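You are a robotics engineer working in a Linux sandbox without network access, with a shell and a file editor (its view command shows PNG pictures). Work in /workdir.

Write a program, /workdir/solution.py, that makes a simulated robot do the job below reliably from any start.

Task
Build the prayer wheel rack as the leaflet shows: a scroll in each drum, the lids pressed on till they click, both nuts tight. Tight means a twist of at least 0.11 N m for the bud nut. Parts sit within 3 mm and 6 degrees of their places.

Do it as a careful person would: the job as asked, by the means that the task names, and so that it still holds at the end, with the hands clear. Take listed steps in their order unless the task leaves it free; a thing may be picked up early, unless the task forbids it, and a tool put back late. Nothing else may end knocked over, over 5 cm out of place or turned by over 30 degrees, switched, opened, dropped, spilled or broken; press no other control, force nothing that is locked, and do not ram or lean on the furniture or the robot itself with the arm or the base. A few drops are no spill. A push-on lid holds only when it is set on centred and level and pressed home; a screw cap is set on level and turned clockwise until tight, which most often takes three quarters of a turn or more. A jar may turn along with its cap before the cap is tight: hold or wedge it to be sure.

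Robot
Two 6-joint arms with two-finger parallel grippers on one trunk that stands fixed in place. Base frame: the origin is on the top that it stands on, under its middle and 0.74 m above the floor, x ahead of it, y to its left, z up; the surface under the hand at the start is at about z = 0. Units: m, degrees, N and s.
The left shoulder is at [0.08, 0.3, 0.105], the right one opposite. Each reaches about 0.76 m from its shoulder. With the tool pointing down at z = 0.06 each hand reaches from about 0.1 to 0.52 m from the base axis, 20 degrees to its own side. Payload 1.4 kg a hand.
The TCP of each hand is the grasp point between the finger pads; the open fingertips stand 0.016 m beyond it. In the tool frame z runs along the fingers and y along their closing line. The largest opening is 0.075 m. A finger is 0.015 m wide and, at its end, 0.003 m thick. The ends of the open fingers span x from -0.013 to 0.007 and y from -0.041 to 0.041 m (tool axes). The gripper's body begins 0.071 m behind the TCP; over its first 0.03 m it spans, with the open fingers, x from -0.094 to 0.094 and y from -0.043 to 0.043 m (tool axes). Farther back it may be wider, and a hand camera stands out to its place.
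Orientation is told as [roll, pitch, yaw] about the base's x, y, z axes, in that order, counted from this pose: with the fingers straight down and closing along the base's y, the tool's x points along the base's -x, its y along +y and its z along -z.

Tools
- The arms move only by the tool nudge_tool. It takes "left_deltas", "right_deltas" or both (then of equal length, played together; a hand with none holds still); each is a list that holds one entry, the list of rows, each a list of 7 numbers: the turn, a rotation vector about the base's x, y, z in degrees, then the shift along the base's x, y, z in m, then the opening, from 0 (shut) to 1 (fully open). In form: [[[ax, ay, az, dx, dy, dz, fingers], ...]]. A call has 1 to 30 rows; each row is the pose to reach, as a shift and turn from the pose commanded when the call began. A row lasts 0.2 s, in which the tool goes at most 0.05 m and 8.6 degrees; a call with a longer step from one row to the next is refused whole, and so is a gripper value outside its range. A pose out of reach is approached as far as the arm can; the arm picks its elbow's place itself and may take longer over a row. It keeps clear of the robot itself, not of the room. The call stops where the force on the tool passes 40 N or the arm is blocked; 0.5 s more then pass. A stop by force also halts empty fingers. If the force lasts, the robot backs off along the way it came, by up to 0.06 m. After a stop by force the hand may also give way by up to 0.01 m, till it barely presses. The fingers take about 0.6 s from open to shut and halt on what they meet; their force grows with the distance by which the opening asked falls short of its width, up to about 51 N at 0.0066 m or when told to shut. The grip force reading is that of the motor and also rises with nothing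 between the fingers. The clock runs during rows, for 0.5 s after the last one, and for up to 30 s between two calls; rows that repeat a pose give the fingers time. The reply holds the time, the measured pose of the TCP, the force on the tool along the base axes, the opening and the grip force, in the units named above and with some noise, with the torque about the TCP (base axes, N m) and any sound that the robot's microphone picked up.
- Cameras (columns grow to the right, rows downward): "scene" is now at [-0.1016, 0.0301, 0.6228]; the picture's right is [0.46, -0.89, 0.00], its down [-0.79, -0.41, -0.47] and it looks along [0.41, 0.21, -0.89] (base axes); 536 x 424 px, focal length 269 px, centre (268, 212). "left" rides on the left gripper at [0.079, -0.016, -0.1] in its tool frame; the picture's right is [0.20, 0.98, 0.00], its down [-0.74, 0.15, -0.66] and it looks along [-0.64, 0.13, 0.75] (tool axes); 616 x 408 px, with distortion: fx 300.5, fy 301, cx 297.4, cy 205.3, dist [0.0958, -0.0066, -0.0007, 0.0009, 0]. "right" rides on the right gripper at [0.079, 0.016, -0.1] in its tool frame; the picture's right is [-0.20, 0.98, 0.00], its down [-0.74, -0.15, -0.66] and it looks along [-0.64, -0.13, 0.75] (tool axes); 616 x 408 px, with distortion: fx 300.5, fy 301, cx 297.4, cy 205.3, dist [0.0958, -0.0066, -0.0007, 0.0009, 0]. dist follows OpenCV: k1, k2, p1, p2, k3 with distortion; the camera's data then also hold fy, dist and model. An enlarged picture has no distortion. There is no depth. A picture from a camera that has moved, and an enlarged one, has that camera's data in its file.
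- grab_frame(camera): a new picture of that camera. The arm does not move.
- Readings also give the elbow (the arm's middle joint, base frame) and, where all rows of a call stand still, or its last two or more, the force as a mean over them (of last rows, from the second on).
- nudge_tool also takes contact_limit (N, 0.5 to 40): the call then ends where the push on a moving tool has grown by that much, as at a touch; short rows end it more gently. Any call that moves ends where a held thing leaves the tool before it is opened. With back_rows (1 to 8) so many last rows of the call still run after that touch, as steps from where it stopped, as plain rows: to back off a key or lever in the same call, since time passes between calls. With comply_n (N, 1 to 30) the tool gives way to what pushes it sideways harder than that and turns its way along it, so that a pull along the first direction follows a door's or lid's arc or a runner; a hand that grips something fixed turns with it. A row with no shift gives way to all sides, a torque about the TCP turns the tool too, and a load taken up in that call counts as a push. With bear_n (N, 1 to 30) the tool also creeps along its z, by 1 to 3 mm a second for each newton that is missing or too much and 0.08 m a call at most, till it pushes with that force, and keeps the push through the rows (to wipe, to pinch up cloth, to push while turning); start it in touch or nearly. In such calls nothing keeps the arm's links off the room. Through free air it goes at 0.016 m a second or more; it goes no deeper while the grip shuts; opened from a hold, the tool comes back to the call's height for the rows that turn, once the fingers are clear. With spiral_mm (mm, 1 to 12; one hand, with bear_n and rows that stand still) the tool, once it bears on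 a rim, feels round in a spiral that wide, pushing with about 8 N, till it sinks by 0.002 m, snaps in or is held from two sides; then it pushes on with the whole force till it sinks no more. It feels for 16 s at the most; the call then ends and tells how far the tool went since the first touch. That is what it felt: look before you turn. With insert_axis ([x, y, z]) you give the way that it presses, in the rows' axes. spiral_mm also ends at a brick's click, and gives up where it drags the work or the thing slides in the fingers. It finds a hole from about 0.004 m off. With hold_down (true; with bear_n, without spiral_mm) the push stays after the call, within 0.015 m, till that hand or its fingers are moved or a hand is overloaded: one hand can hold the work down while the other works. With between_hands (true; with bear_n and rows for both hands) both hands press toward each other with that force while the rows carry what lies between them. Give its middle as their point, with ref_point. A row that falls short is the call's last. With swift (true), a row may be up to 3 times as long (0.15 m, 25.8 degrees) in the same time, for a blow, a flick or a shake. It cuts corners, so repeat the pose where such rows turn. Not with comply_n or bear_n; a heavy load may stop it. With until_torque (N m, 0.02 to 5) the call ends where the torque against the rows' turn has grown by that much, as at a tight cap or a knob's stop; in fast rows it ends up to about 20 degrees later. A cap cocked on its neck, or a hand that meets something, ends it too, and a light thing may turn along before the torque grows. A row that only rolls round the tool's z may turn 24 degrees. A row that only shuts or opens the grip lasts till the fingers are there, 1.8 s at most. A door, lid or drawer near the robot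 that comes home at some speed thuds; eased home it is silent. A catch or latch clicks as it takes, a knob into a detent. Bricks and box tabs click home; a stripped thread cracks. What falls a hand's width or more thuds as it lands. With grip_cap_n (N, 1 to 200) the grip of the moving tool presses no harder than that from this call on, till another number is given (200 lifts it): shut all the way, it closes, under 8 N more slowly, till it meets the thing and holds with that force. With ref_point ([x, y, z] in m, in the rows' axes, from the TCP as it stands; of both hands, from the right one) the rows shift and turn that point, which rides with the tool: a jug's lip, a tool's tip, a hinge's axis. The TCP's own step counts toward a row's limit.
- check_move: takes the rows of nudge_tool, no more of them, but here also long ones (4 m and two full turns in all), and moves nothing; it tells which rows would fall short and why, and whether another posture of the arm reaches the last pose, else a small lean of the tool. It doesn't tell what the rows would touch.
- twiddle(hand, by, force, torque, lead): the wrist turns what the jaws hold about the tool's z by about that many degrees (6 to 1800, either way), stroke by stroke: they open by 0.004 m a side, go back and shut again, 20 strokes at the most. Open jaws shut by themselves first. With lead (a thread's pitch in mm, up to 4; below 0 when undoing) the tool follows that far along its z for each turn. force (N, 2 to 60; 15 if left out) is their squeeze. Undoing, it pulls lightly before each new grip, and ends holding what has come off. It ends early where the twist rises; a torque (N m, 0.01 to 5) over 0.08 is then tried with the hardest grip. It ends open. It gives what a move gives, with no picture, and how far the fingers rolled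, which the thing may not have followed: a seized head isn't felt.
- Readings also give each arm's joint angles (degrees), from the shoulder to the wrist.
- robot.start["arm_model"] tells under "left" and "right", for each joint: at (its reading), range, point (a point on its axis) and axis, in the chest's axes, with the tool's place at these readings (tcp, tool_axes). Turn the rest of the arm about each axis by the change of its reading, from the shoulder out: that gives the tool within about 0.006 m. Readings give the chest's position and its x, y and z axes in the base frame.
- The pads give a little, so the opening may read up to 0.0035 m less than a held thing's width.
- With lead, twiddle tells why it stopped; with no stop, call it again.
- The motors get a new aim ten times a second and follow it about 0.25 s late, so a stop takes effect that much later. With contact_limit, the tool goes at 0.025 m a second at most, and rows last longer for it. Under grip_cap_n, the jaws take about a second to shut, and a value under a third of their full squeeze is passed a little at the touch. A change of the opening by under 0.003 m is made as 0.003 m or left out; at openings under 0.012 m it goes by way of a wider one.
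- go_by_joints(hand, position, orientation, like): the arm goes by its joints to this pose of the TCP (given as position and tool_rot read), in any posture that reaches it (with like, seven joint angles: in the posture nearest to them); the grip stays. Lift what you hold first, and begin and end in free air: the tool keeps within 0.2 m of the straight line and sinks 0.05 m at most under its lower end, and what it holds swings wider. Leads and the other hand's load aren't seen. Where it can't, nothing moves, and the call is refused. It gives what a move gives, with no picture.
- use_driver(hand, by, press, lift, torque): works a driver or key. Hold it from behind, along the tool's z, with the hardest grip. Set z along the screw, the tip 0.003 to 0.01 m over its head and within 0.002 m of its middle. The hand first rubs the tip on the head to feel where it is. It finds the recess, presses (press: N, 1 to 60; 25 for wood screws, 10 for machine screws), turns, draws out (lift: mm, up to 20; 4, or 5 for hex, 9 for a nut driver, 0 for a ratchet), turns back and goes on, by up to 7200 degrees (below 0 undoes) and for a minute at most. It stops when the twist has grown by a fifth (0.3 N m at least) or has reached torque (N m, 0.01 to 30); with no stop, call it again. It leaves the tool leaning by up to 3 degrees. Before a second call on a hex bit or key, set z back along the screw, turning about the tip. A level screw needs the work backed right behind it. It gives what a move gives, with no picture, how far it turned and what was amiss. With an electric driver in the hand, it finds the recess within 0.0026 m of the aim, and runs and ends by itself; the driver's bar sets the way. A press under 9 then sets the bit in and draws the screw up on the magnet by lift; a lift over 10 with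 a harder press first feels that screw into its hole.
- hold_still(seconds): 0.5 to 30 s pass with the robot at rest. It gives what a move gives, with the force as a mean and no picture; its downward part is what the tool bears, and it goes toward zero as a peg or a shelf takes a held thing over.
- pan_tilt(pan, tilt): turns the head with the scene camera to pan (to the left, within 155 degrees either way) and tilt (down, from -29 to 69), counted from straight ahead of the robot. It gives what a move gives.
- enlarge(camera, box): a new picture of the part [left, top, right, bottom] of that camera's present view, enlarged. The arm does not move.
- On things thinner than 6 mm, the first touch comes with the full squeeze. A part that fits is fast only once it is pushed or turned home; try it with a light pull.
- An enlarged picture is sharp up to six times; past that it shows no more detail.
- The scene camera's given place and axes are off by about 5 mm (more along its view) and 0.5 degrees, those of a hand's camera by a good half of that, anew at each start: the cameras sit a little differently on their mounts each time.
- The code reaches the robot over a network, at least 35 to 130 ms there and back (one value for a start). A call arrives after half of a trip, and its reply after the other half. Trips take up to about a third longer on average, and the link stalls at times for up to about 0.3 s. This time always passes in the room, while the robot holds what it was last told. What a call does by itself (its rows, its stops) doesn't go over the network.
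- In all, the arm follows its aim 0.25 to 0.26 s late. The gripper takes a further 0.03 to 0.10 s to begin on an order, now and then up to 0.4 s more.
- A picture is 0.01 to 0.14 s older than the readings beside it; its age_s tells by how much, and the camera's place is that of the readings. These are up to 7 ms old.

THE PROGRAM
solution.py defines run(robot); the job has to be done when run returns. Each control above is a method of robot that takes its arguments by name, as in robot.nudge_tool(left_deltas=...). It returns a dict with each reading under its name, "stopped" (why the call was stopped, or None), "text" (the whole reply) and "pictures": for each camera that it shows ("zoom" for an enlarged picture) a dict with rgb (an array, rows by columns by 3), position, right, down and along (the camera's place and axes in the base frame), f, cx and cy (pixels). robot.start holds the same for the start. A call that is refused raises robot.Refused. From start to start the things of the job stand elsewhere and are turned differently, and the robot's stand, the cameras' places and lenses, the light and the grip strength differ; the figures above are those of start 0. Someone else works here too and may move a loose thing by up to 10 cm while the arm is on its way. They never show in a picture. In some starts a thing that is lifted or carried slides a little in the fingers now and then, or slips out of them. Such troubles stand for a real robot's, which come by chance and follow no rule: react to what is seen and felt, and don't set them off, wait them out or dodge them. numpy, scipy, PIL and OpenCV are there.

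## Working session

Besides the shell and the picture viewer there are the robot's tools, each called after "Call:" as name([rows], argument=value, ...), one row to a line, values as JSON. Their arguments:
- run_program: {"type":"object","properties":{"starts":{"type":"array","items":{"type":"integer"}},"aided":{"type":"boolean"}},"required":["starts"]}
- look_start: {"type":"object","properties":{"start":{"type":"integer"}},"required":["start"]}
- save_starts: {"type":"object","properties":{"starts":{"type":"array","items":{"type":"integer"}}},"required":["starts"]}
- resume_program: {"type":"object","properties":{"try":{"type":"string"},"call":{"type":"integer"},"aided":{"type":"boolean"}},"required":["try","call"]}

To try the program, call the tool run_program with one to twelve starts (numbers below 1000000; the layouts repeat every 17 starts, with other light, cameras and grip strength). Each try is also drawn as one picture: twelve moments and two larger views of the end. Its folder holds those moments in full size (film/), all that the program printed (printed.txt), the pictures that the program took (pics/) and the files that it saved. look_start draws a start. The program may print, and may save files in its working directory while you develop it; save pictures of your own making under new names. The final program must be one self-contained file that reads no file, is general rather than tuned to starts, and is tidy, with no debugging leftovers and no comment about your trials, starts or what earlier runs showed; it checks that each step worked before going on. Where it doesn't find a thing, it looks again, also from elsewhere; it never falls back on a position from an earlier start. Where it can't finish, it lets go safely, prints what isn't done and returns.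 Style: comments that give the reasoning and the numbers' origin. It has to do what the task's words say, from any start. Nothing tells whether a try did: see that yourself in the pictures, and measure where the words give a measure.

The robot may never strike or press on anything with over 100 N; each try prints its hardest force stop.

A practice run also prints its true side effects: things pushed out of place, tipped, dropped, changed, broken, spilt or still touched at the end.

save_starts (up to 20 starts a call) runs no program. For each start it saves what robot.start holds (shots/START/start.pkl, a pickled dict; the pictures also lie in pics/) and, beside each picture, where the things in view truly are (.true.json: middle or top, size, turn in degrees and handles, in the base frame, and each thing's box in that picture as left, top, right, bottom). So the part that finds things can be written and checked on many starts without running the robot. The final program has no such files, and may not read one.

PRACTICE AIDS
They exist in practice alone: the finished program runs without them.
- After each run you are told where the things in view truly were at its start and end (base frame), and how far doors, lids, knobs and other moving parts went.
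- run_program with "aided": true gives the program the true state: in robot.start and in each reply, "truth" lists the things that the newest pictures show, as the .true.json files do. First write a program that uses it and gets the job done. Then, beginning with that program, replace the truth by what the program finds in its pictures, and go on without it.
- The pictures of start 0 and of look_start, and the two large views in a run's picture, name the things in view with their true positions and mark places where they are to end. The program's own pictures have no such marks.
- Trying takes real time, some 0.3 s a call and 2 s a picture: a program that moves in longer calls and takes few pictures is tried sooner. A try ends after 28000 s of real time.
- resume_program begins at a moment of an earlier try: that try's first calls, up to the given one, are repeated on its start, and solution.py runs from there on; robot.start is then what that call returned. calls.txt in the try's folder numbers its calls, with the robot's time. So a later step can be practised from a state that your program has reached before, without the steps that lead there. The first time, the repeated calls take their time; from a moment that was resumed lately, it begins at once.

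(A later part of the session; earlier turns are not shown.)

```bash
cd /workdir; cat src/e_world.py
```

```text
# ---------------------------------------------------------------------------------------------
# Looking: finding the things, keeping track of them, and mapping what else stands on the table
# ---------------------------------------------------------------------------------------------

CELL = 0.01
GRID = np.stack([*np.meshgrid(np.arange(-0.35, 0.95, CELL), np.arange(-1.1, 1.1, CELL), indexing="ij"),
                 np.zeros((130, 220))], -1)
ROUND = ("bush", "nut", "scroll", "lid", "drum")
EITHER_WAY_UP = ("bush", "scroll")
FOUND = 0.42  # the share of its outline by which a thing counts as seen; 0.6 to 0.9 is usual
# How far a thing may have moved since it was last seen; the smaller doubts are tried first.
ON_TABLE = (on_table(0.3), on_table(4, 1.5), on_table(40, 10))
IN_HAND = (spread((0.15, 0.3, 0.1), 0.15), spread((1.5, 6, 1), (4, 1, 4)), spread((3, 20, 2), (10, 1.5, 10)))


def from_bases(P):
    """Distance on the table to the nearer arm's base."""
    return np.hypot(P[..., 0] - 0.06, np.abs(P[..., 1]) - 0.3)


def settled(T):
    """A pose made level, and set on the table or on the stand's base, whichever is nearer."""
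    return shift(*T[:2, 3], BASE_TOP * MM * (T[2, 3] > BASE_TOP / 2 * MM)) @ turn(2, heading(T[:3, 0]))


def disc(radius):
    return cv2.getStructuringElement(cv2.MORPH_ELLIPSE, (2 * int(radius) + 1,) * 2)


def silhouette(view, shapes, T):
    mask = np.zeros(view.size[::-1], np.uint8)
    for shape in shapes:
        points = apply(T, shape.outline(inv(T)[:3, 3])[0])
        points = points[points[:, 2] > 0.02]
        if len(points) > 2:
            uv = np.clip(view.project(points), -3000, 3000)
            cv2.fillConvexPoly(mask, cv2.convexHull(np.round(uv).astype(np.int32)), 1)
    return mask


def colour_cast(picture):
    """By how much a camera shows the table, just in front of the robot, off its average colour."""
    view = View(picture)
    points = apply(inv(view.told), GRID[norm(GRID - (0.3, 0, 0), axis=-1) < 0.35])
    uv = view.project(points)
    uv = uv[view.shows(uv, points[:, 2]) & (sample(view.maps["wood"], uv) > 0.9)]
    return np.median(sample(view.hue, uv), 0) - WOOD if len(uv) > 30 else np.zeros(2)


class Rig:
    """The robot with what is known about it and about the table."""

    def __init__(self, robot):
        self.robot, self.belief = robot, Belief()
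        self.arms = [Arm(self, hand) for hand in SIDE]
        self.head_mount = self.belief.add(spread(0.5, (5, 5, 8)))
        self.pan, self.clicked, self.chance = None, False, np.random.default_rng(0)
        self.stand, self.things, self.done = None, [], []
        self.fronts = []  # places where the clutter is known to be the leaflet's front
        self.lost = {}  # by name, where a part was last known to be before it fell or went missing
        self.casts = {name: colour_cast(robot.start["pictures"][name]) for name in ("scene", *SIDE)}
        self.bare, self.covered, self.searched, self.pale, self.printed = np.zeros((5,) + GRID.shape[:2], bool)
        self.map_clutter()

    def call(self, name, **arguments):
        try:
            reply = getattr(self.robot, name)(**arguments)
        except self.robot.Refused as refusal:
            raise Setback(f"{name} was refused: {refusal}") from refusal
        count_call(name, reply)  #DEV
        self.clicked |= bool(re.search("snap|click", str(reply.get("heard"))))
        for arm in self.arms if "left_position" in reply else ():
            arm.take(reply)
        return reply

    def other(self, arm):
        return self.arms[arm is self.arms[0]]

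    def loose(self, name=None):
        return [t for t in self.things if t.kind and not t.carrier and name in (None, t.name)]

    def seated(self, name):
        return [t for t in self.things if t.name == name and t.carrier is self.stand]

    def missing(self, name):
        return len(self.open_places(name)) > sum(t.name == name for t in self.things)

    def open_places(self, name):
        return [place for place in KINDS[name].places if (name, place) not in self.done]

    def lose(self, part, fell=False):
        """Strike a part off the list. If it fell, it may also have knocked a neighbour over."""
        log("lost", part.name, part.middle())  #DEV
        self.things.remove(part)
        self.lost[part.name] = part.middle()
        for other in self.loose():
            other.doubtful |= other.name in ROUND and fell and norm((other.middle() - part.middle())[:2]) < 0.08

    def finish(self, part):
        """From now on a part counts as a piece of the stand."""
        self.things.remove(part)
        self.done.append((part.name, part.place))
        self.stand.shapes, self.clicked = assembly(self.done), False
        for arm in self.arms:
            arm.aim, arm.shunned = None, []

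    def picture(self, arm=None, box=None):
        """A view from that arm's camera (or the scene camera). It holds until the robot moves."""
        name = arm.hand if arm else "scene"
        view = View(self.call("enlarge", camera=name, box=box)["pictures"]["zoom"] if box else
                    self.call("grab_frame", camera=name)["pictures"][name], self.casts[name])
        view.arm, x = arm, lambda: self.belief.x
        if arm:
            view.slots = np.r_[arm.slots(), arm.mount]
            view.camera = lambda: arm.pose() @ arm.lens @ step(x()[arm.mount])
        else:
            view.slots, view.camera = self.head_mount, lambda: view.told @ step(x()[self.head_mount])
        balls = [FIXED_BALLS] + [a.balls() if a is not arm else link_balls(a.hand, a.true(a.q))[:6] for a in self.arms]
        balls = carried(inv(view.camera()), np.vstack(balls))
        balls = balls[np.argsort(-balls[:, 2])]
        for (u, v), (_, _, depth, radius) in zip(view.project(balls[:, :3]), balls):
            if depth > 1.5 * radius and abs(u) + abs(v) < 5000:  # the links' corners stand out a little
                cv2.circle(view.robot, (int(u), int(v)), int(1.15 * view.f[0] * radius / depth), depth, -1)
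        return view

    def closer(self, view, point, size):
        """The view enlarged to that far round a point, or the view itself where that gains little."""
        p = apply(inv(view.camera()), point)
        half = np.maximum(view.f[1] * size * norm(p) / p[2] ** 2 / view.size[1], 1 / 12) * view.size
        if p[2] < 0.05 or half[0] > 0.3 * view.size[0]:
            return view
        middle = np.clip(view.project(p), half + 1, view.size - half - 1)
        return self.picture(view.arm, [int(v) for v in np.r_[middle - half, middle + half]])

    def screens(self, view, T, size, but=None):
        """What may hide something of that size at T before the camera."""
        to_camera, found = inv(view.camera()), []
        for thing in self.things:
            pose = to_camera @ thing.pose()
            apart = norm(unit(pose[:3, 3]) - unit(T[:3, 3]))
            if thing is not but and apart < 1.2 * (size / norm(T[:3, 3]) + thing.size / norm(pose[:3, 3])):
                found.append((pose, thing.shapes))
        if view.arm:
            found.append((to_camera @ view.arm.pose(), finger_shapes(view.arm.width)))
        return found

    def measure(self, view, shapes, pose, slots, others):
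        """Fit shapes to a view near where they are expected. Returns the share of their outline
        that was found (0 for a fit that can't be right), and what there is to learn from it."""
        prior, J, cov = self.belief.predict(pose, slots)

        def merit(found):
            d = gap(prior, found[0])
            return found[2] * min(found[3] / 40, 1) - 0.002 * d @ inv(cov) @ d

        best = fit(view, shapes, prior, prior, cov, others)
        blur = np.sqrt(np.trace(cov[3:, 3:])) * view.f[0] / norm(prior[:3, 3])  # in pixels
        for seed in range(int(np.clip(blur / 2.5, best[2] < 0.7, 4))):  # one search alone can go astray
            start = search(view, shapes, prior, 2 * cov, others, seed)
            best = max(best, fit(view, shapes, start, prior, cov, others), key=merit)
        T, after, share, count = best
        d = gap(prior, T)
        share *= min(count / 22, 1) * (d @ inv(cov) @ d < 36)
        show_fit(view, shapes, prior, T, others, cov, after, share, count, share > FOUND)  #DEV
        return share, (pose, J, cov, T, after)

    def observe(self, view, thing, *doubts):
        """Find a thing in a view, allowing in turn for its having shifted by each of the doubts.
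        A wider search finds false matches more easily, so it has to do clearly better."""
        def pose():
            return thing.seen(view.camera())

        others, known = self.screens(view, pose(), thing.size, thing), self.belief.P
        best = FOUND, known, None
        for level, doubt in enumerate(doubts or (0.0,)):
            if best[0] < 0.62:
                self.belief.P = known.copy()
                self.belief.loosen(thing.slot, doubt)
                share, lesson = self.measure(view, thing.shapes, pose, np.r_[view.slots, thing.slots(), thing.bias], others)
                if share > best[0] + (0.2 if best[2] else 0.12 * bool(level)):
                    best = share, self.belief.P, lesson
        self.belief.P = best[1]
        if best[2]:
            self.belief.learn(*best[2])
        return bool(best[2])

    def in_sight(self, view, thing):
        """Whether most of a thing's outline should show in a view."""
        T = inv(view.camera()) @ thing.pose()
        P, N, _ = outline(thing.shapes, T, self.screens(view, T, thing.size, thing))
        return T[2, 3] > 0.05 and in_pixels(view, T, P, N)[3].sum() > 0.6 * len(outline(thing.shapes, T)[0])

    def observe_fingers(self, view):
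        """The fingers in their own camera's picture tell how the camera sits on the hand."""
        arm = view.arm
        share, lesson = self.measure(view, finger_shapes(arm.width), lambda: inv(view.camera()) @ arm.pose(), arm.mount, ())
        if share > 0.6:
            self.belief.learn(*lesson)

    def from_stand(self, point):
        """How far from the stand's base a point is, seen from above; below 0 over it."""
        return SHAPES["stand"][0].distance(apply(inv(self.stand.pose()), np.r_[point[:2], BASE_TOP / 2 * MM]))

    def explained(self, view, margin=3 * MM, but_base=False):
        """The pixels taken up by the robot and by the things already known, with a margin."""
        to_camera, mask = inv(view.camera()), view.robot < FAR
        for thing in self.things + [view.arm] * bool(view.arm):
            T = to_camera @ thing.pose()
            if T[2, 3] > 0.03:
                shapes = finger_shapes(thing.width) if thing is view.arm else thing.shapes[but_base and thing is self.stand:]
                mask |= cv2.dilate(silhouette(view, shapes, T), disc(1.5 + view.f[0] * margin / T[2, 3])) > 0
        return mask

    def likeness(self, view, shapes, pose, cov, ground=("wood",)):
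        """How well a model, searched for near a pose, matches: its score (0 if it doesn't) and pose."""
        camera = view.camera()
        prior = inv(camera) @ pose
        others = self.screens(view, prior, 0.16 if shapes[0].colour == "red" else 0.06)
        T, _, share, count = fit(view, shapes, search(view, shapes, prior, cov, others, count=240), prior, cov, others)
        body = silhouette(view, [s for s in shapes if s.colour != "steel"], T)
        rim = cv2.dilate(body, disc(2 + view.f[0] * 4 * MM / T[2, 3])) > cv2.dilate(body, disc(1))
        body, rim = (body > 0) & view.fresh, rim & view.fresh
        if share < 0.45 or count < 0.55 * len(outline(shapes, T)[0]) or not body.any() or not rim.any():
            return 0, None
        material = view.maps[shapes[0].colour]
        fill, spill, wood = material[body].mean(), material[rim].mean(), sum(view.maps[k][rim].mean() for k in ground)
        log("  like", [k for k in SHAPES if SHAPES[k] is shapes], (camera @ T)[:3, 3], "share %.2f fill %.2f spill %.2f wood %.2f" % (share, fill, spill, wood))  #DEV
        # A part is filled with its material and has table round it; the leaflet's drawings have paper.
        return (share + fill - 2 * spill if fill > 0.55 and spill < 0.35 and wood > 0.3 else 0), camera @ T

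    def adopt(self, view, name, spot, tilt=0):
        """Add a thing to the list that stands on the table or on the stand's base, if it is seen there."""
        cov = on_table(15, 10 if tilt % 180 else 0.1 if name in ROUND else 3)
        thing = Thing(self.belief, name, settled(spot), cov, tilt)
        if self.observe(view, thing):
            self.things.append(thing)
            self.stand, thing.doubtful = thing if name == "stand" else self.stand, name in self.lost and name in ROUND
            if name not in self.lost:  # it may have passed for clutter, with the table that it hides
                self.covered &= thing.shapes[0].distance(apply(inv(thing.pose()), GRID)) > 0.07
            log("found", name, thing.middle(), "tilt", tilt, "heading %.0f" % heading(spot[:3, 0]))  #DEV
            return True
        return False

    def find_lacquered(self, view, name):
        """Look for the stand or the rail: the red as seen from above is matched with a rectangle."""
        base = SHAPES[name][0]
        uv = view.project(apply(inv(view.camera()), GRID.reshape(-1, 3) + 1.5 * base.half[2] * UP))
        shown = view.inside(uv) & (sample((~self.explained(view)).astype(np.float32), uv) > 0.5)
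        red = ((2 * sample(view.maps["red"], uv) - 1) * shown).reshape(GRID.shape[:2]).astype(np.float32)
        offsets, yaws, scores = np.mgrid[-20:21, -20:21].transpose(1, 2, 0) * CELL, np.arange(0, 180, 4), []
        for yaw in yaws:
            beyond = (np.abs(offsets @ turn(2, yaw)[:2, :2]) - base.half[:2]).max(-1)
            inner, band = ramp(beyond, CELL / 2, -CELL / 2), (beyond > CELL) & (beyond < 3 * CELL)
            scores.append(cv2.filter2D(red, -1, inner / inner.sum() - 0.5 * band / band.sum()))
        scores = np.array(scores) * (from_bases(GRID) < 0.8)
        for _ in range(3):
            k, i, j = np.unravel_index(scores.argmax(), scores.shape)
            if scores[k, i, j] < 0.4:
                break
            close = self.closer(view, GRID[i, j] + 0.03 * UP, 0.2)
            close.fresh = ~self.explained(close)
            score, pose = self.likeness(close, SHAPES[name], shift(*GRID[i, j]) @ turn(2, yaws[k]),
                                        spread((0.7, 0.7, 4), (25, 15, 6)))
            if score and self.adopt(close, name, pose):
                return
            scores[:, norm(GRID - GRID[i, j], axis=-1) < 0.06] = 0

    def scan(self, view):
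        """Bring the list of things in line with a view: drop what has gone, add what is new."""
        to_camera = inv(view.camera())
        for part in self.loose():
            T = to_camera @ part.pose()
            P = outline(part.shapes, T, self.screens(view, T, part.size, part))[0]
            points = apply(T, 0.6 * P + 0.2 * part.kind.height * UP)
            uv = view.project(points)
            uv = uv[view.shows(uv, points[:, 2])]
            if len(uv) > 0.7 * len(outline(part.shapes, T)[0]):
                own = cv2.dilate(view.maps[part.shapes[0].colour], disc(view.f[0] * 6 * MM / T[2, 3]))
                if sample(own, uv).mean() < 0.25 and sample(view.maps["wood"] + view.maps["red"], uv).mean() > 0.7:
                    self.lose(part)
        for name in ("stand", "rail"):
            if not any(t.name == name for t in self.things) and (self.stand or name == "stand"):
                self.find_lacquered(view, name)
        tried = []
        while True:
            brass = (view.maps["copper"] > 0.3) & ~self.explained(view)
            if any(self.missing(name) and self.from_stand(point) < 0.05 for name, point in self.lost.items()):
                brass |= (view.maps["gold"] > view.maps["red"] + 0.3) & ~self.explained(view, but_base=True)
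            _, _, stats, middles = cv2.connectedComponentsWithStats(brass.astype(np.uint8))
            for area, middle in sorted(zip(stats[1:, 4], map(tuple, middles[1:])), reverse=True):
                point = view.on_level(view.camera(), np.array(middle), 0.012)
                if point is None or from_bases(point) > 0.85 or any(norm(point - p) < 0.012 for p in tried):
                    continue
                # A bush, the smallest part, shows some 300 square mm; the largest about ten times that.
                if 80 < area * (apply(to_camera, point)[2] / view.f[0] / MM) ** 2 < 12000 and area >= 3:
                    tried.append(point)
                    if self.identify(self.closer(view, point, 0.06), point):
                        break
            else:
                return

    def matches(self, view, name, point, fallen):
        """How well a kind of round part matches on the ray to a point: upright on the table or, if it
        may have fallen, at any of its rests and on the stand's base too. Gives (score, name, spot, tilt)."""
        eye, found = view.camera()[:3, 3], []
        for tilt, level in itertools.product((0,) + TIPPED[name].rests * fallen, (0, BASE_TOP * MM)[:1 + fallen]):
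            rest, turned = lying(name, tilt), bool(tilt % 180)
            height = level + apply(rest, KINDS[name].height / 2 * UP)[2]
            centre = eye + (point - eye) * (eye[2] - height) / (eye[2] - point[2])
            if fallen and (self.from_stand(centre) > 0.01 if level else self.from_stand(centre) < 0):
                continue
            cov = moved_on(spread((0.7, 0.7, 18 if turned else 0.1), (10, 10, 2)), rest)
            for yaw in range(0, 180 if name in EITHER_WAY_UP else 360, 45) if turned else (0,):
                score, pose = self.likeness(view, SHAPES[name], shift(*centre[:2], level) @ turn(2, yaw) @ rest, cov,
                                            ("wood", "red")[:1 + fallen])
                found += [(score, name, pose @ inv(rest), tilt)] if score else []
        return found

    def identify(self, view, point):
        """Try each kind of round part at a spot of brass colour, and adopt the best that matches."""
        view.fresh, matches = ~self.explained(view, MM, bool(self.lost)), []
        for name in ROUND:
            fallen = name in self.lost and self.missing(name) and self.from_clutter(point * [1, 1, 0]) > -0.02
            matches += self.matches(view, name, point, bool(fallen))
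        score, *match = max(matches, key=lambda match: match[0], default=(0,))
        return score > 1.0 and self.adopt(view, *match)

    def rests_seen(self, view, part):
        """The matches, at all of its rests, for a part that is already on the list."""
        self.things.remove(part)
        view.fresh = ~self.explained(view, MM, True)
        keep_view(self, view, part)  #DEV
        matches = self.matches(view, part.name, part.middle(), True)
        self.things.append(part)
        return matches

    def note_table(self, view):
        """Note where a view shows bare table, and where something that isn't of the job covers it."""
        points = apply(inv(view.camera()), GRID)
        uv = view.project(points)
        near = cv2.dilate(self.explained(view, 8 * MM).astype(np.uint8), disc(0.03 * view.f[0]))
        shown = view.inside(uv) & (points[..., 2] > 0.05)
        wood = sample(view.maps["wood"], uv) > 0.5
        self.bare |= shown & wood
        self.searched |= shown & wood
        other = shown & ~wood & (sample(near, uv) == 0)
        self.covered |= other & bool(self.stand)  # until it is found, the stand would pass for clutter
        self.pale |= other & (sample(view.maps["wall"], uv) > 0.5)
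        self.printed |= other & (sample(view.maps["red"], uv) > 0.9)
        self.map_clutter()

    def map_clutter(self):
        """Signed distances to the patches that were never seen bare (jars, leaflet), and to the walls.
        A wall is wide and pale, reaches to the map's border, has none of the leaflet's red drawings,
        and goes on where an arm hides it."""
        def shaped(mask, *steps):
            for operation, cells in steps:
                mask = cv2.morphologyEx(mask.astype(np.uint8), operation, disc(cells)) > 0
            return mask

        def distances(mask):
            outside, inside = (cv2.distanceTransform(m.astype(np.uint8), cv2.DIST_L2, 5) for m in (~mask, mask))
            return (np.minimum(outside, 50) - np.minimum(inside, 50) - 1) * CELL

        self.clutter = distances(shaped(self.covered & ~self.bare, (cv2.MORPH_OPEN, 1), (cv2.MORPH_CLOSE, 2)))
        free = shaped(self.bare, (cv2.MORPH_OPEN, 2)) | (from_bases(GRID) < 0.13)
        free |= shaped(self.printed & ~self.bare, (cv2.MORPH_OPEN, 1), (cv2.MORPH_DILATE, 10))
        wide = shaped(self.pale & ~free, (cv2.MORPH_OPEN, 5))
        labels = cv2.connectedComponents(np.pad(wide, 3, constant_values=True).astype(np.uint8))[1]
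        self.walls = distances(shaped(labels[3:-3, 3:-3] == labels[0, 0], (cv2.MORPH_CLOSE, 15)) & ~free)

    def from_clutter(self, P):
        """Clearance of points from the clutter. Its height isn't seen: it is taken to be a jar's at
        the edge, and to rise steeply behind that. The leaflet's front slopes up from the table at 58 degrees."""
        d, walls = (sample(image, (P[..., 1::-1] - GRID[0, 0, 1::-1]) / CELL) for image in (self.clutter, self.walls))
        clear = np.maximum(d, P[..., 2] - np.clip(0.115 - 3 * (d + 0.03), 0.115, 0.3))
        for point in self.fronts:
            sloping = np.maximum(clear, 0.87 * (d + CELL) + 0.5 * P[..., 2])
            clear = np.where(norm((P - point)[..., :2], axis=-1) < 0.2, sloping, clear)
        return np.minimum(clear, walls)

    def overview(self, pan):
        """The scene camera's view at that pan, tilted so as to take in 0.1 to 1 m from the post."""
        if pan != self.pan:
            self.call("pan_tilt", pan=pan, tilt=58)
            self.pan = pan
        return self.picture()

    def survey(self):
        for pan in (60, 0, -60)[::1 if self.pan == 60 else -1]:
            view = self.overview(pan)
            if self.stand and self.in_sight(view, self.stand):
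                # Seen from several pans, the stand also shows how the camera sits on the head.
                self.observe(self.closer(view, self.stand.middle(), 0.2), self.stand, *ON_TABLE)
            self.scan(view)
            self.note_table(view)
```

```bash
cd /workdir; cat src/c_models.py; tail -8 runs/030_start178/log.txt | cut -c1-200; cat dev/x_rake.py
```

```text
# ---------------------------------------------------------------------------------------------
# The things of the job and the robot's body, in mm. The sizes were measured by fitting these very
# shapes to close pictures. A model's origin is the middle of its underside.
# ---------------------------------------------------------------------------------------------

SPINDLES, STUDS = (-76, 0, 76), (-128, 128)
BASE_TOP, SPINDLE_TOP, STUD_TOP = 26, 118, 131
NUT_ENTERS = 3.8  # how far a nut goes over its stud before the thread has to be turned
PRESSES = (8, 14, 20, 26, 31, 36)  # N; a lid takes 5 to 25, and the joints' friction some more
TURNS = 9  # at most; at a pitch of 1 mm the rest of the way takes about six
TIGHT = 0.19  # N m: the 0.11 that is asked for, and more than twice the readings' noise on top

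SHAPES = {
    "stand": [Box((0, 0, 13.85), (290, 83.8, 24.3), bevel=2)]
    + [Box((x, 0, 66.25), (22.3, 22.3, 80.5), bevel=2) for x in STUDS]
    + [Turned([(2.7, 106.5), (2.7, 128.8), (1.6, 130.3)], "steel", x) for x in STUDS]
    + [Turned([(2.55, 26), (2.55, 114.8), (0.8, 117.7)], "steel", x, pitch=3) for x in SPINDLES],
    "bush": [Turned([(10, 0), (10, 9)], "gold", pitch=1.2), Ring(4, 9)],
    "drum": [Turned([(26.85, 40.5), (26.85, 45.9), (25.75, 48.4)], "copper", bore=23.5),
             Turned([(25.35, 0), (26.85, 2.2), (26.85, 8)], "copper", bore=23.5),
             Turned([(25.75, 8), (25.75, 40.5)], "copper", bore=23.5), Ring(23.55, 48.4), Ring(3, 0, facing=-1)],
    "scroll": [Turned([(18.3, 0), (19.35, 1), (19.35, 36.1), (18, 37.4)], "gold"), Ring(3.45, 35.5)],
    "lid": [Turned([(26.95, 5.5), (26.95, 8.9), (9, 13.4)], "gold"), Turned([(22.1, 0), (23.3, 5.5)], "gold"),
            Turned([(9, 9), (9, 25), (7.65, 26)], "plain", pitch=1.5), Ring(3, 26), Ring(3, 0, facing=-1)],
    "rail": [Box((0, 0, 7.5), (290.3, 30.2, 15))] + [Ring(3.3, 15, x) for x in SPINDLES]
    + [Ring(3.7, 15, x) for x in STUDS],
    "nut": [Turned([(10.4, 0), (12.95, 3.2), (12.9, 11.8), (5.4, 21.8), (0.65, 27.3)], "gold", pitch=1.5),
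            Ring(10.4, 0, facing=-1), Ring(3, 0, facing=-1)],
}


class Kind:
    """How one kind of part is held and where it goes. Lengths are given in mm, forces in N."""

    def __init__(self, name, places, seat, height, width, low, pad, grip, weight):
        self.name, self.places, self.grip, self.weight = name, places, grip, weight
        self.seat, self.height = seat * MM, height * MM  # its underside on the stand; its height
        self.width, self.low = width * MM, low * MM  # width where it is held; fingertips' height
        self.pad = np.array([pad[0], 0, pad[1]]) * MM  # the point of the pads that meets its axis
        self.tip = (STUD_TOP if name in ("rail", "nut") else SPINDLE_TOP) * MM
        self.rest = self.tip - NUT_ENTERS * MM if name == "nut" else self.seat  # where it is let go


# In the leaflet's order. Drum and scroll are held high, so that they hang plumb and the scroll can
# be let well into its drum; a lid is held by its knob. The weights are from how far the arm sags.
KINDS = {kind.name: kind for kind in (
    Kind("bush", SPINDLES, 26, 9, 20, 2.5, (-1, 11), 20, 0.2),
    Kind("drum", SPINDLES, 35, 48, 52, 27, (-5, 5), 30, 1.2),
    Kind("scroll", SPINDLES, 38.2, 37, 38, 24, (-2, 10), 12, 0.45),
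    Kind("lid", SPINDLES, 77, 26, 18, 15.5, (-1, 11), 30, 0.45),
    Kind("rail", (0,), 106.4, 15, 30, 3, (-2, 10), 45, 1.0),
    Kind("nut", STUDS, 121.4, 27, 25.5, 3, (-1, 11), 40, 0.7))}


def tipped(name, waist, width, rights, rests):
    """A kind of part once it has fallen over. It is then held across its waist (a height on its axis).
    Tilted by less than rights it falls back upright; otherwise it comes to one of its other rests."""
    kind = copy.copy(KINDS[name])
    kind.waist, kind.width, kind.rights, kind.rests = waist * MM, width * MM, rights, rests
    return kind


# The rests are the tilts of the profile's faces. A part tips where its middle passes over the edge
# of its underside; rights keeps some 5 degrees short of that.
TIPPED = {kind.name: kind for kind in (
    tipped("bush", 4.5, 20, 60, (90,)), tipped("drum", 24, 52, 43, (90, 180)), tipped("scroll", 18.7, 38, 40, (90,)),
    tipped("lid", 7.2, 54, 70, (138, 180)), tipped("nut", 7.5, 25.5, 38, (90, 128)))}


def lying(name, tilt):
    """The pose of a part whose top is tilted toward x, with its middle over the origin, touching z = 0."""
    if not tilt:
        return np.eye(4)
    T = turn(1, tilt) @ shift(z=-KINDS[name].height / 2)
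    corners = [(side * r, 0, z) for s in SHAPES[name] if isinstance(s, Turned) for r, z in zip(s.r, s.z) for side in (-1, 1)]
    return shift(z=-apply(T, corners)[:, 2].min()) @ T


def assembly(done):
    """The stand's shapes with those of the finished parts, given as (name, place). The rail serves
    as a landmark too; the others only hide things, for the drums' bright bands mislead a fit."""
    shapes = list(SHAPES["stand"])
    for name, place in done:
        if ({"bush": "drum", "scroll": "lid"}.get(name), place) not in done:  # else it is covered
            for shape in map(copy.copy, SHAPES[name]):
                shape.centre = shape.centre + (place * MM, 0, KINDS[name].seat)
                shape.colour = shape.colour if name == "rail" else None
                shapes.append(shape)
    return shapes


OPEN = 0.075
FINGER = [(15.5, -5.4, 5.5, 0, 2.8), (2.5, -17.5, 5.6, 0, 5.0), (-11.6, -30.1, 5.6, 0.85, 7.55),
          (-40.5, -56.7, 5.5, 2.7, 19.8), (-62, -85, 5.5, 3.5, 29)]


def finger_shapes(width):
    wedges = [Wedge(FINGER[i:i + 2], width, side, "black" if i < 3 else None)
              for side in (-1, 1) for i in range(4)]
    return wedges + [Box((-38, 0, -80), (106, 70 + width / MM, 40), None)]


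def chain(start, end, radius, count):
    """Balls (x, y, z, radius) along a line."""
    return np.c_[np.linspace(start, end, count), np.full(count, radius)]


def hand_balls(hand, width):
    """The hand as balls in tool axes. Their radii include a margin that grows away from the tips."""
    balls, table = [], np.array(FINGER)[::-1]
    for z in (15.5, 9, 2.5, -4, -11.6, -19, -26, -33, -40.5, -51, -62):
        back, front, _, thick = (np.interp(z, table[:, 0], table[:, k]) for k in range(1, 5))
        for side in (-1, 1):
            y = side * (width / 2 / MM + thick / 2)
            inset = min(thick / 2, (front - back) / 4)
            balls.append(chain((back + inset, y, z), (front - inset, y, z), thick / 2 + 0.5,
                               2 + int((front - back) / max(thick, 9))))
    balls += [chain((x, -36, -84), (x, 36, -84), 17, 5) for x in (-84, -64, -44, -24, -4)]
    balls += [chain((-44, 0, -120), (-44, 0, -165), 38, 3), chain((15, 0, -125), (65, 0, -115), 12, 4),
              [(89, -16 * SIDE[hand], -111, 25)]]  # motor, the camera's stalk, the camera
    return np.vstack(balls) * MM


def part_balls(name):
    if name == "rail":
        return np.vstack([chain((-138, y, 7.5), (138, y, 7.5), 8.5, 15) for y in (-7, 7)]) * MM
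    kind = KINDS[name]
    r = 0.027 if name == "lid" else kind.width / 2
    return np.array([(r * np.cos(a), r * np.sin(a), z, MM) for a in np.radians(range(0, 360, 45))
                     for z in (0, kind.height)] + [(0, 0, 0, MM)])


# The robot's own body, as large as it is taken to be by check_move, to whose answers these numbers
# were fitted: the arms' feet and columns, and the head's post, which leans back from the origin.
FEET = [Box((60, y, 0), (62, 203, 114), bevel=15) for y in (-300, 300)]
FIXED_BALLS = np.vstack([(60, y, z, r) for y in (-300, 300) for z, r in ((45, 34), (99, 56))]
                        + [chain((16, 0, 50), (-150, 0, 440), 22, 17), chain((-16, 0, 0), (-16, 0, 27), 58, 2)]) * MM


def link_balls(hand, q):
    """Balls for the upper arm (the first six), forearm and wrist; q may be an array of postures."""
    shoulder, elbow, pitch, yaw, tool = links(hand, q)
    pieces = [(shoulder, chain((-8, 0, 40), (-8, 0, 264), 41, 6)), (elbow, chain((-55, 0, 14), (-40, 0, 75), 48, 2)),
              (elbow, chain((-32, 0, 120), (0, 0, 252), 45, 4)), (yaw, chain((0, 0, 0), (0, 0, 0), 45, 1))]
    return np.concatenate([carried(T, balls * MM) for T, balls in pieces], -2)


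def carried(T, balls):
    points = apply(T, balls[:, :3])
    return np.concatenate([points, np.broadcast_to(balls[:, 3:], points.shape[:-1] + (1,))], -1)
 241  253.5 follow right miss [-0.2  -0.51 -0.56  0.26 -0.    0.3 ] mm [1.88 1.17 5.81] way [ 0. -1. -1.  1.  0.  0.] 
 242  253.5 fit rail right OK share 0.88 n 106 maha 3.7 d [ 0.14 -0.58 -0.05  0.59  0.98  3.79] sd [0.4849 0.159  0.8302] f 300 swell -0.10
 244  256.3 follow right miss [-0.04 -0.33 -0.11  0.23  0.07  0.17] mm [-0.04 -1.16  2.54] way [ 0. -1.  1. -1.  0.  0.] 
 245  257.2 TEXT go_by_joints 
 245  257.2 regained right [ 0.1 -0.1 -0.4  0.4  0.1  0. ]
 245  257.2 travel right try 0 rows 29 room 0.075 [0.09 0.08] [-60.   -16.38  99.02  75.37  -0.     0.  ]
 248  263.8 follow right miss [-0.4   0.48 -1.02 -0.47  0.    0.5 ] mm [ 0.97 -5.73  3.7 ] way [-1.  1. -1. -1.  1.  1.] 
 248  263.8 FINISHED
def show_truth(rig,name):
    rig.overview(-60 if rig.pan!=-60 else 0); rig.overview(0)
    for t in DEV.truth:
        if t['name']==NAMES[name]: log('TRUTH',{k:v for k,v in t.items() if k!='box'})
def run(robot):
    rig=Rig(robot); DEV.rig=rig; prepare(rig); report(rig)
    for _ in range(4):
        far=sorted([p for p in rig.loose() if from_bases(p.middle())>0.66],key=lambda p:-from_bases(p.middle()))
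        if not far: break
        part=far[0]; checkpoint(rig,'before rake')
        try:
            holder=next((a for a in rig.arms if a.load),None)
            if holder: set_down(rig,holder,free_spots(rig,holder.load))
            else: rake(rig,part); log('RAKED',part.name,part.middle(),part.tilt)
        except (Setback,ValueError,IndexError) as trouble:
            log('SETBACK',trouble,'' if isinstance(trouble,Setback) else crash()); recover(rig,part.kind)
        show_truth(rig,part.name)
    stow(rig); log('FINISHED')
```

```bash
cd /workdir; ./sg 030_start178 170 245 "RAKE|SETBACK|set down|fit rail|held|grip|follow|TEXT|INSPECT" | cut -c1-210
```

```text
 171 176.1 follow right miss [0.4 -0.08 -0.36 -0.06 -0.2 -0.3 ] mm [-1.92 2.2 1.77] way [0. -1. -1. 1. 0. 0.] 
 172 176.1 fit rail right OK share 0.89 n 63 maha 2.5 d [0.02 -0.65 0.07 0.72 -0.4 1.48] sd [0.3587 0.1247 0.573 ] f 300 swell -0.32
 172 176.1 held rail [0. -0.65 0.03 0.98 -0.36 -0.18]
 172 176.1 RAKE lid [0.6805 -0.5498 0.013 ] right cost 0.37
 177 186.9 follow right miss [0.06 0.56 -0.82 0.56 0.82 0.15] mm [2.74 2.13 -2.04] way [1. 1. 1. -1. 1. 1.] 
 179 189.3 follow right miss [-0.18 -0.07 0. 0.28 0.22 -0.22] mm [-0.71 -1.25 -0.39] way [-1. 1. 1. -1. -1. -1.] 
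 181 192.6 follow right miss [0.04 0.24 -0.47 -0.16 0.09 -0.02] mm [1.73 0.12 1.84] way [1. -1. 1. -1. -1. 1.] 
 183 194.6 follow right miss [0.16 0.16 -0.77 -0.75 -0.44 0.28] mm [1.88 -0.29 7.9 ] way [0. -1. -1. 1. 0. 0.] 
 188 203.9 follow right miss [0.75 -0.17 -0.05 -0. -0.45 -0.39] mm [-3.04 2.4 1.1 ] way [1. 1. 1. -1. -1. -1.] 
 189 203.9 fit rail right OK share 0.88 n 58 maha 3.5 d [-0.09 -0.63 0.17 0.02 -0.05 -0.19] sd [0.2986 0.1052 0.4868] f 300 swell -0.32
 191 206.4 follow right miss [-0.24 -1.72 -0.12 1.7 0.88 0.2 ] mm [-3.31 -3.08 12.89] way [-1. 1. 1. -1. 1. 1.] 
 193 208.6 follow right miss [0.03 -2.36 -2.35 4.61 0.87 -0.01] mm [-4.85 -1.96 27.04] way [1. 1. 1. -1. -1. -1.] 
 193 208.6 set down rail [0.2352 -0.0015 0.0318] off [-4.91 -1.45 24.28] tilt 0 rest 0 cost 0.28
 193 208.6 SETBACK the rail doesn't get down to the table 
 195 211.6 follow right miss [-0.15 0.42 -0.57 -0.29 -0.2 0.26] mm [3.5 1.72 -0.15] way [-1. 1. -1. 1. 1. 1.] 
 196 212.4 TEXT go_by_joints 
 199 218.5 follow right miss [0.7 0.18 -0.22 -0.37 -0.6 -0.3 ] mm [2.37 -1.44 0.73] way [-1. -1. 1. -1. -1. 1.] 
 226 235.8 follow right miss [-0. 0.52 -0.35 -0.55 -0.1 0. ] mm [1.92 -3.82 0.25] way [0. 1. -1. 1. 0. 0.] 
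 227 236.6 TEXT go_by_joints 
 230 238.3 follow right miss [0.2 0.18 -0.52 -0.17 -0.3 0.1 ] mm [1.07 -2.12 2.05] way [-1. -1. 1. -1. 1. 1.] 
 233 245.6 follow right miss [0.53 0.26 0.1 -0.43 -0.21 -0.2 ] mm [-2.82 1.87 -2.5 ] way [1. 1. -1. 1. -1. -1.] 
 234 245.6 fit rail right BAD share 0.34 n 57 maha 0.2 d [-0. -0.14 -0.01 -0.01 -0.06 -0.02] sd [0.3025 0.1143 0.4818] f 300 swell -0.05
 234 245.6 fit rail right OK share 0.90 n 86 maha 8.2 d [-0.45 13.05 -0.06 -1.42 0.11 7.35] sd [0.5153 0.1141 0.5276] f 300 swell 0.30
 236 248.7 follow right miss [0.14 0.56 -0.51 0.21 -0.41 -0.28] mm [0.29 1.1 -1.52] way [1. -1. 1. -1. -1. -1.] 
 238 250.2 follow right miss [-0.26 0.22 -1.51 1.67 0.2 0.02] mm [1.4 0.64 4.98] way [-1. 1. 1. -1. 1. 1.] 
 238 250.2 set down rail [0.1213 0.0607 0.0096] off [1.23 0.65 2.1 ] tilt 0 rest 0 cost 0.35
 241 253.5 follow right miss [-0.2 -0.51 -0.56 0.26 -0. 0.3 ] mm [1.88 1.17 5.81] way [0. -1. -1. 1. 0. 0.] 
 242 253.5 fit rail right OK share 0.88 n 106 maha 3.7 d [0.14 -0.58 -0.05 0.59 0.98 3.79] sd [0.4849 0.159 0.8302] f 300 swell -0.10
 244 256.3 follow right miss [-0.04 -0.33 -0.11 0.23 0.07 0.17] mm [-0.04 -1.16 2.54] way [0. -1. 1. -1. 0. 0.] 
 245 257.2 TEXT go_by_joints 
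```

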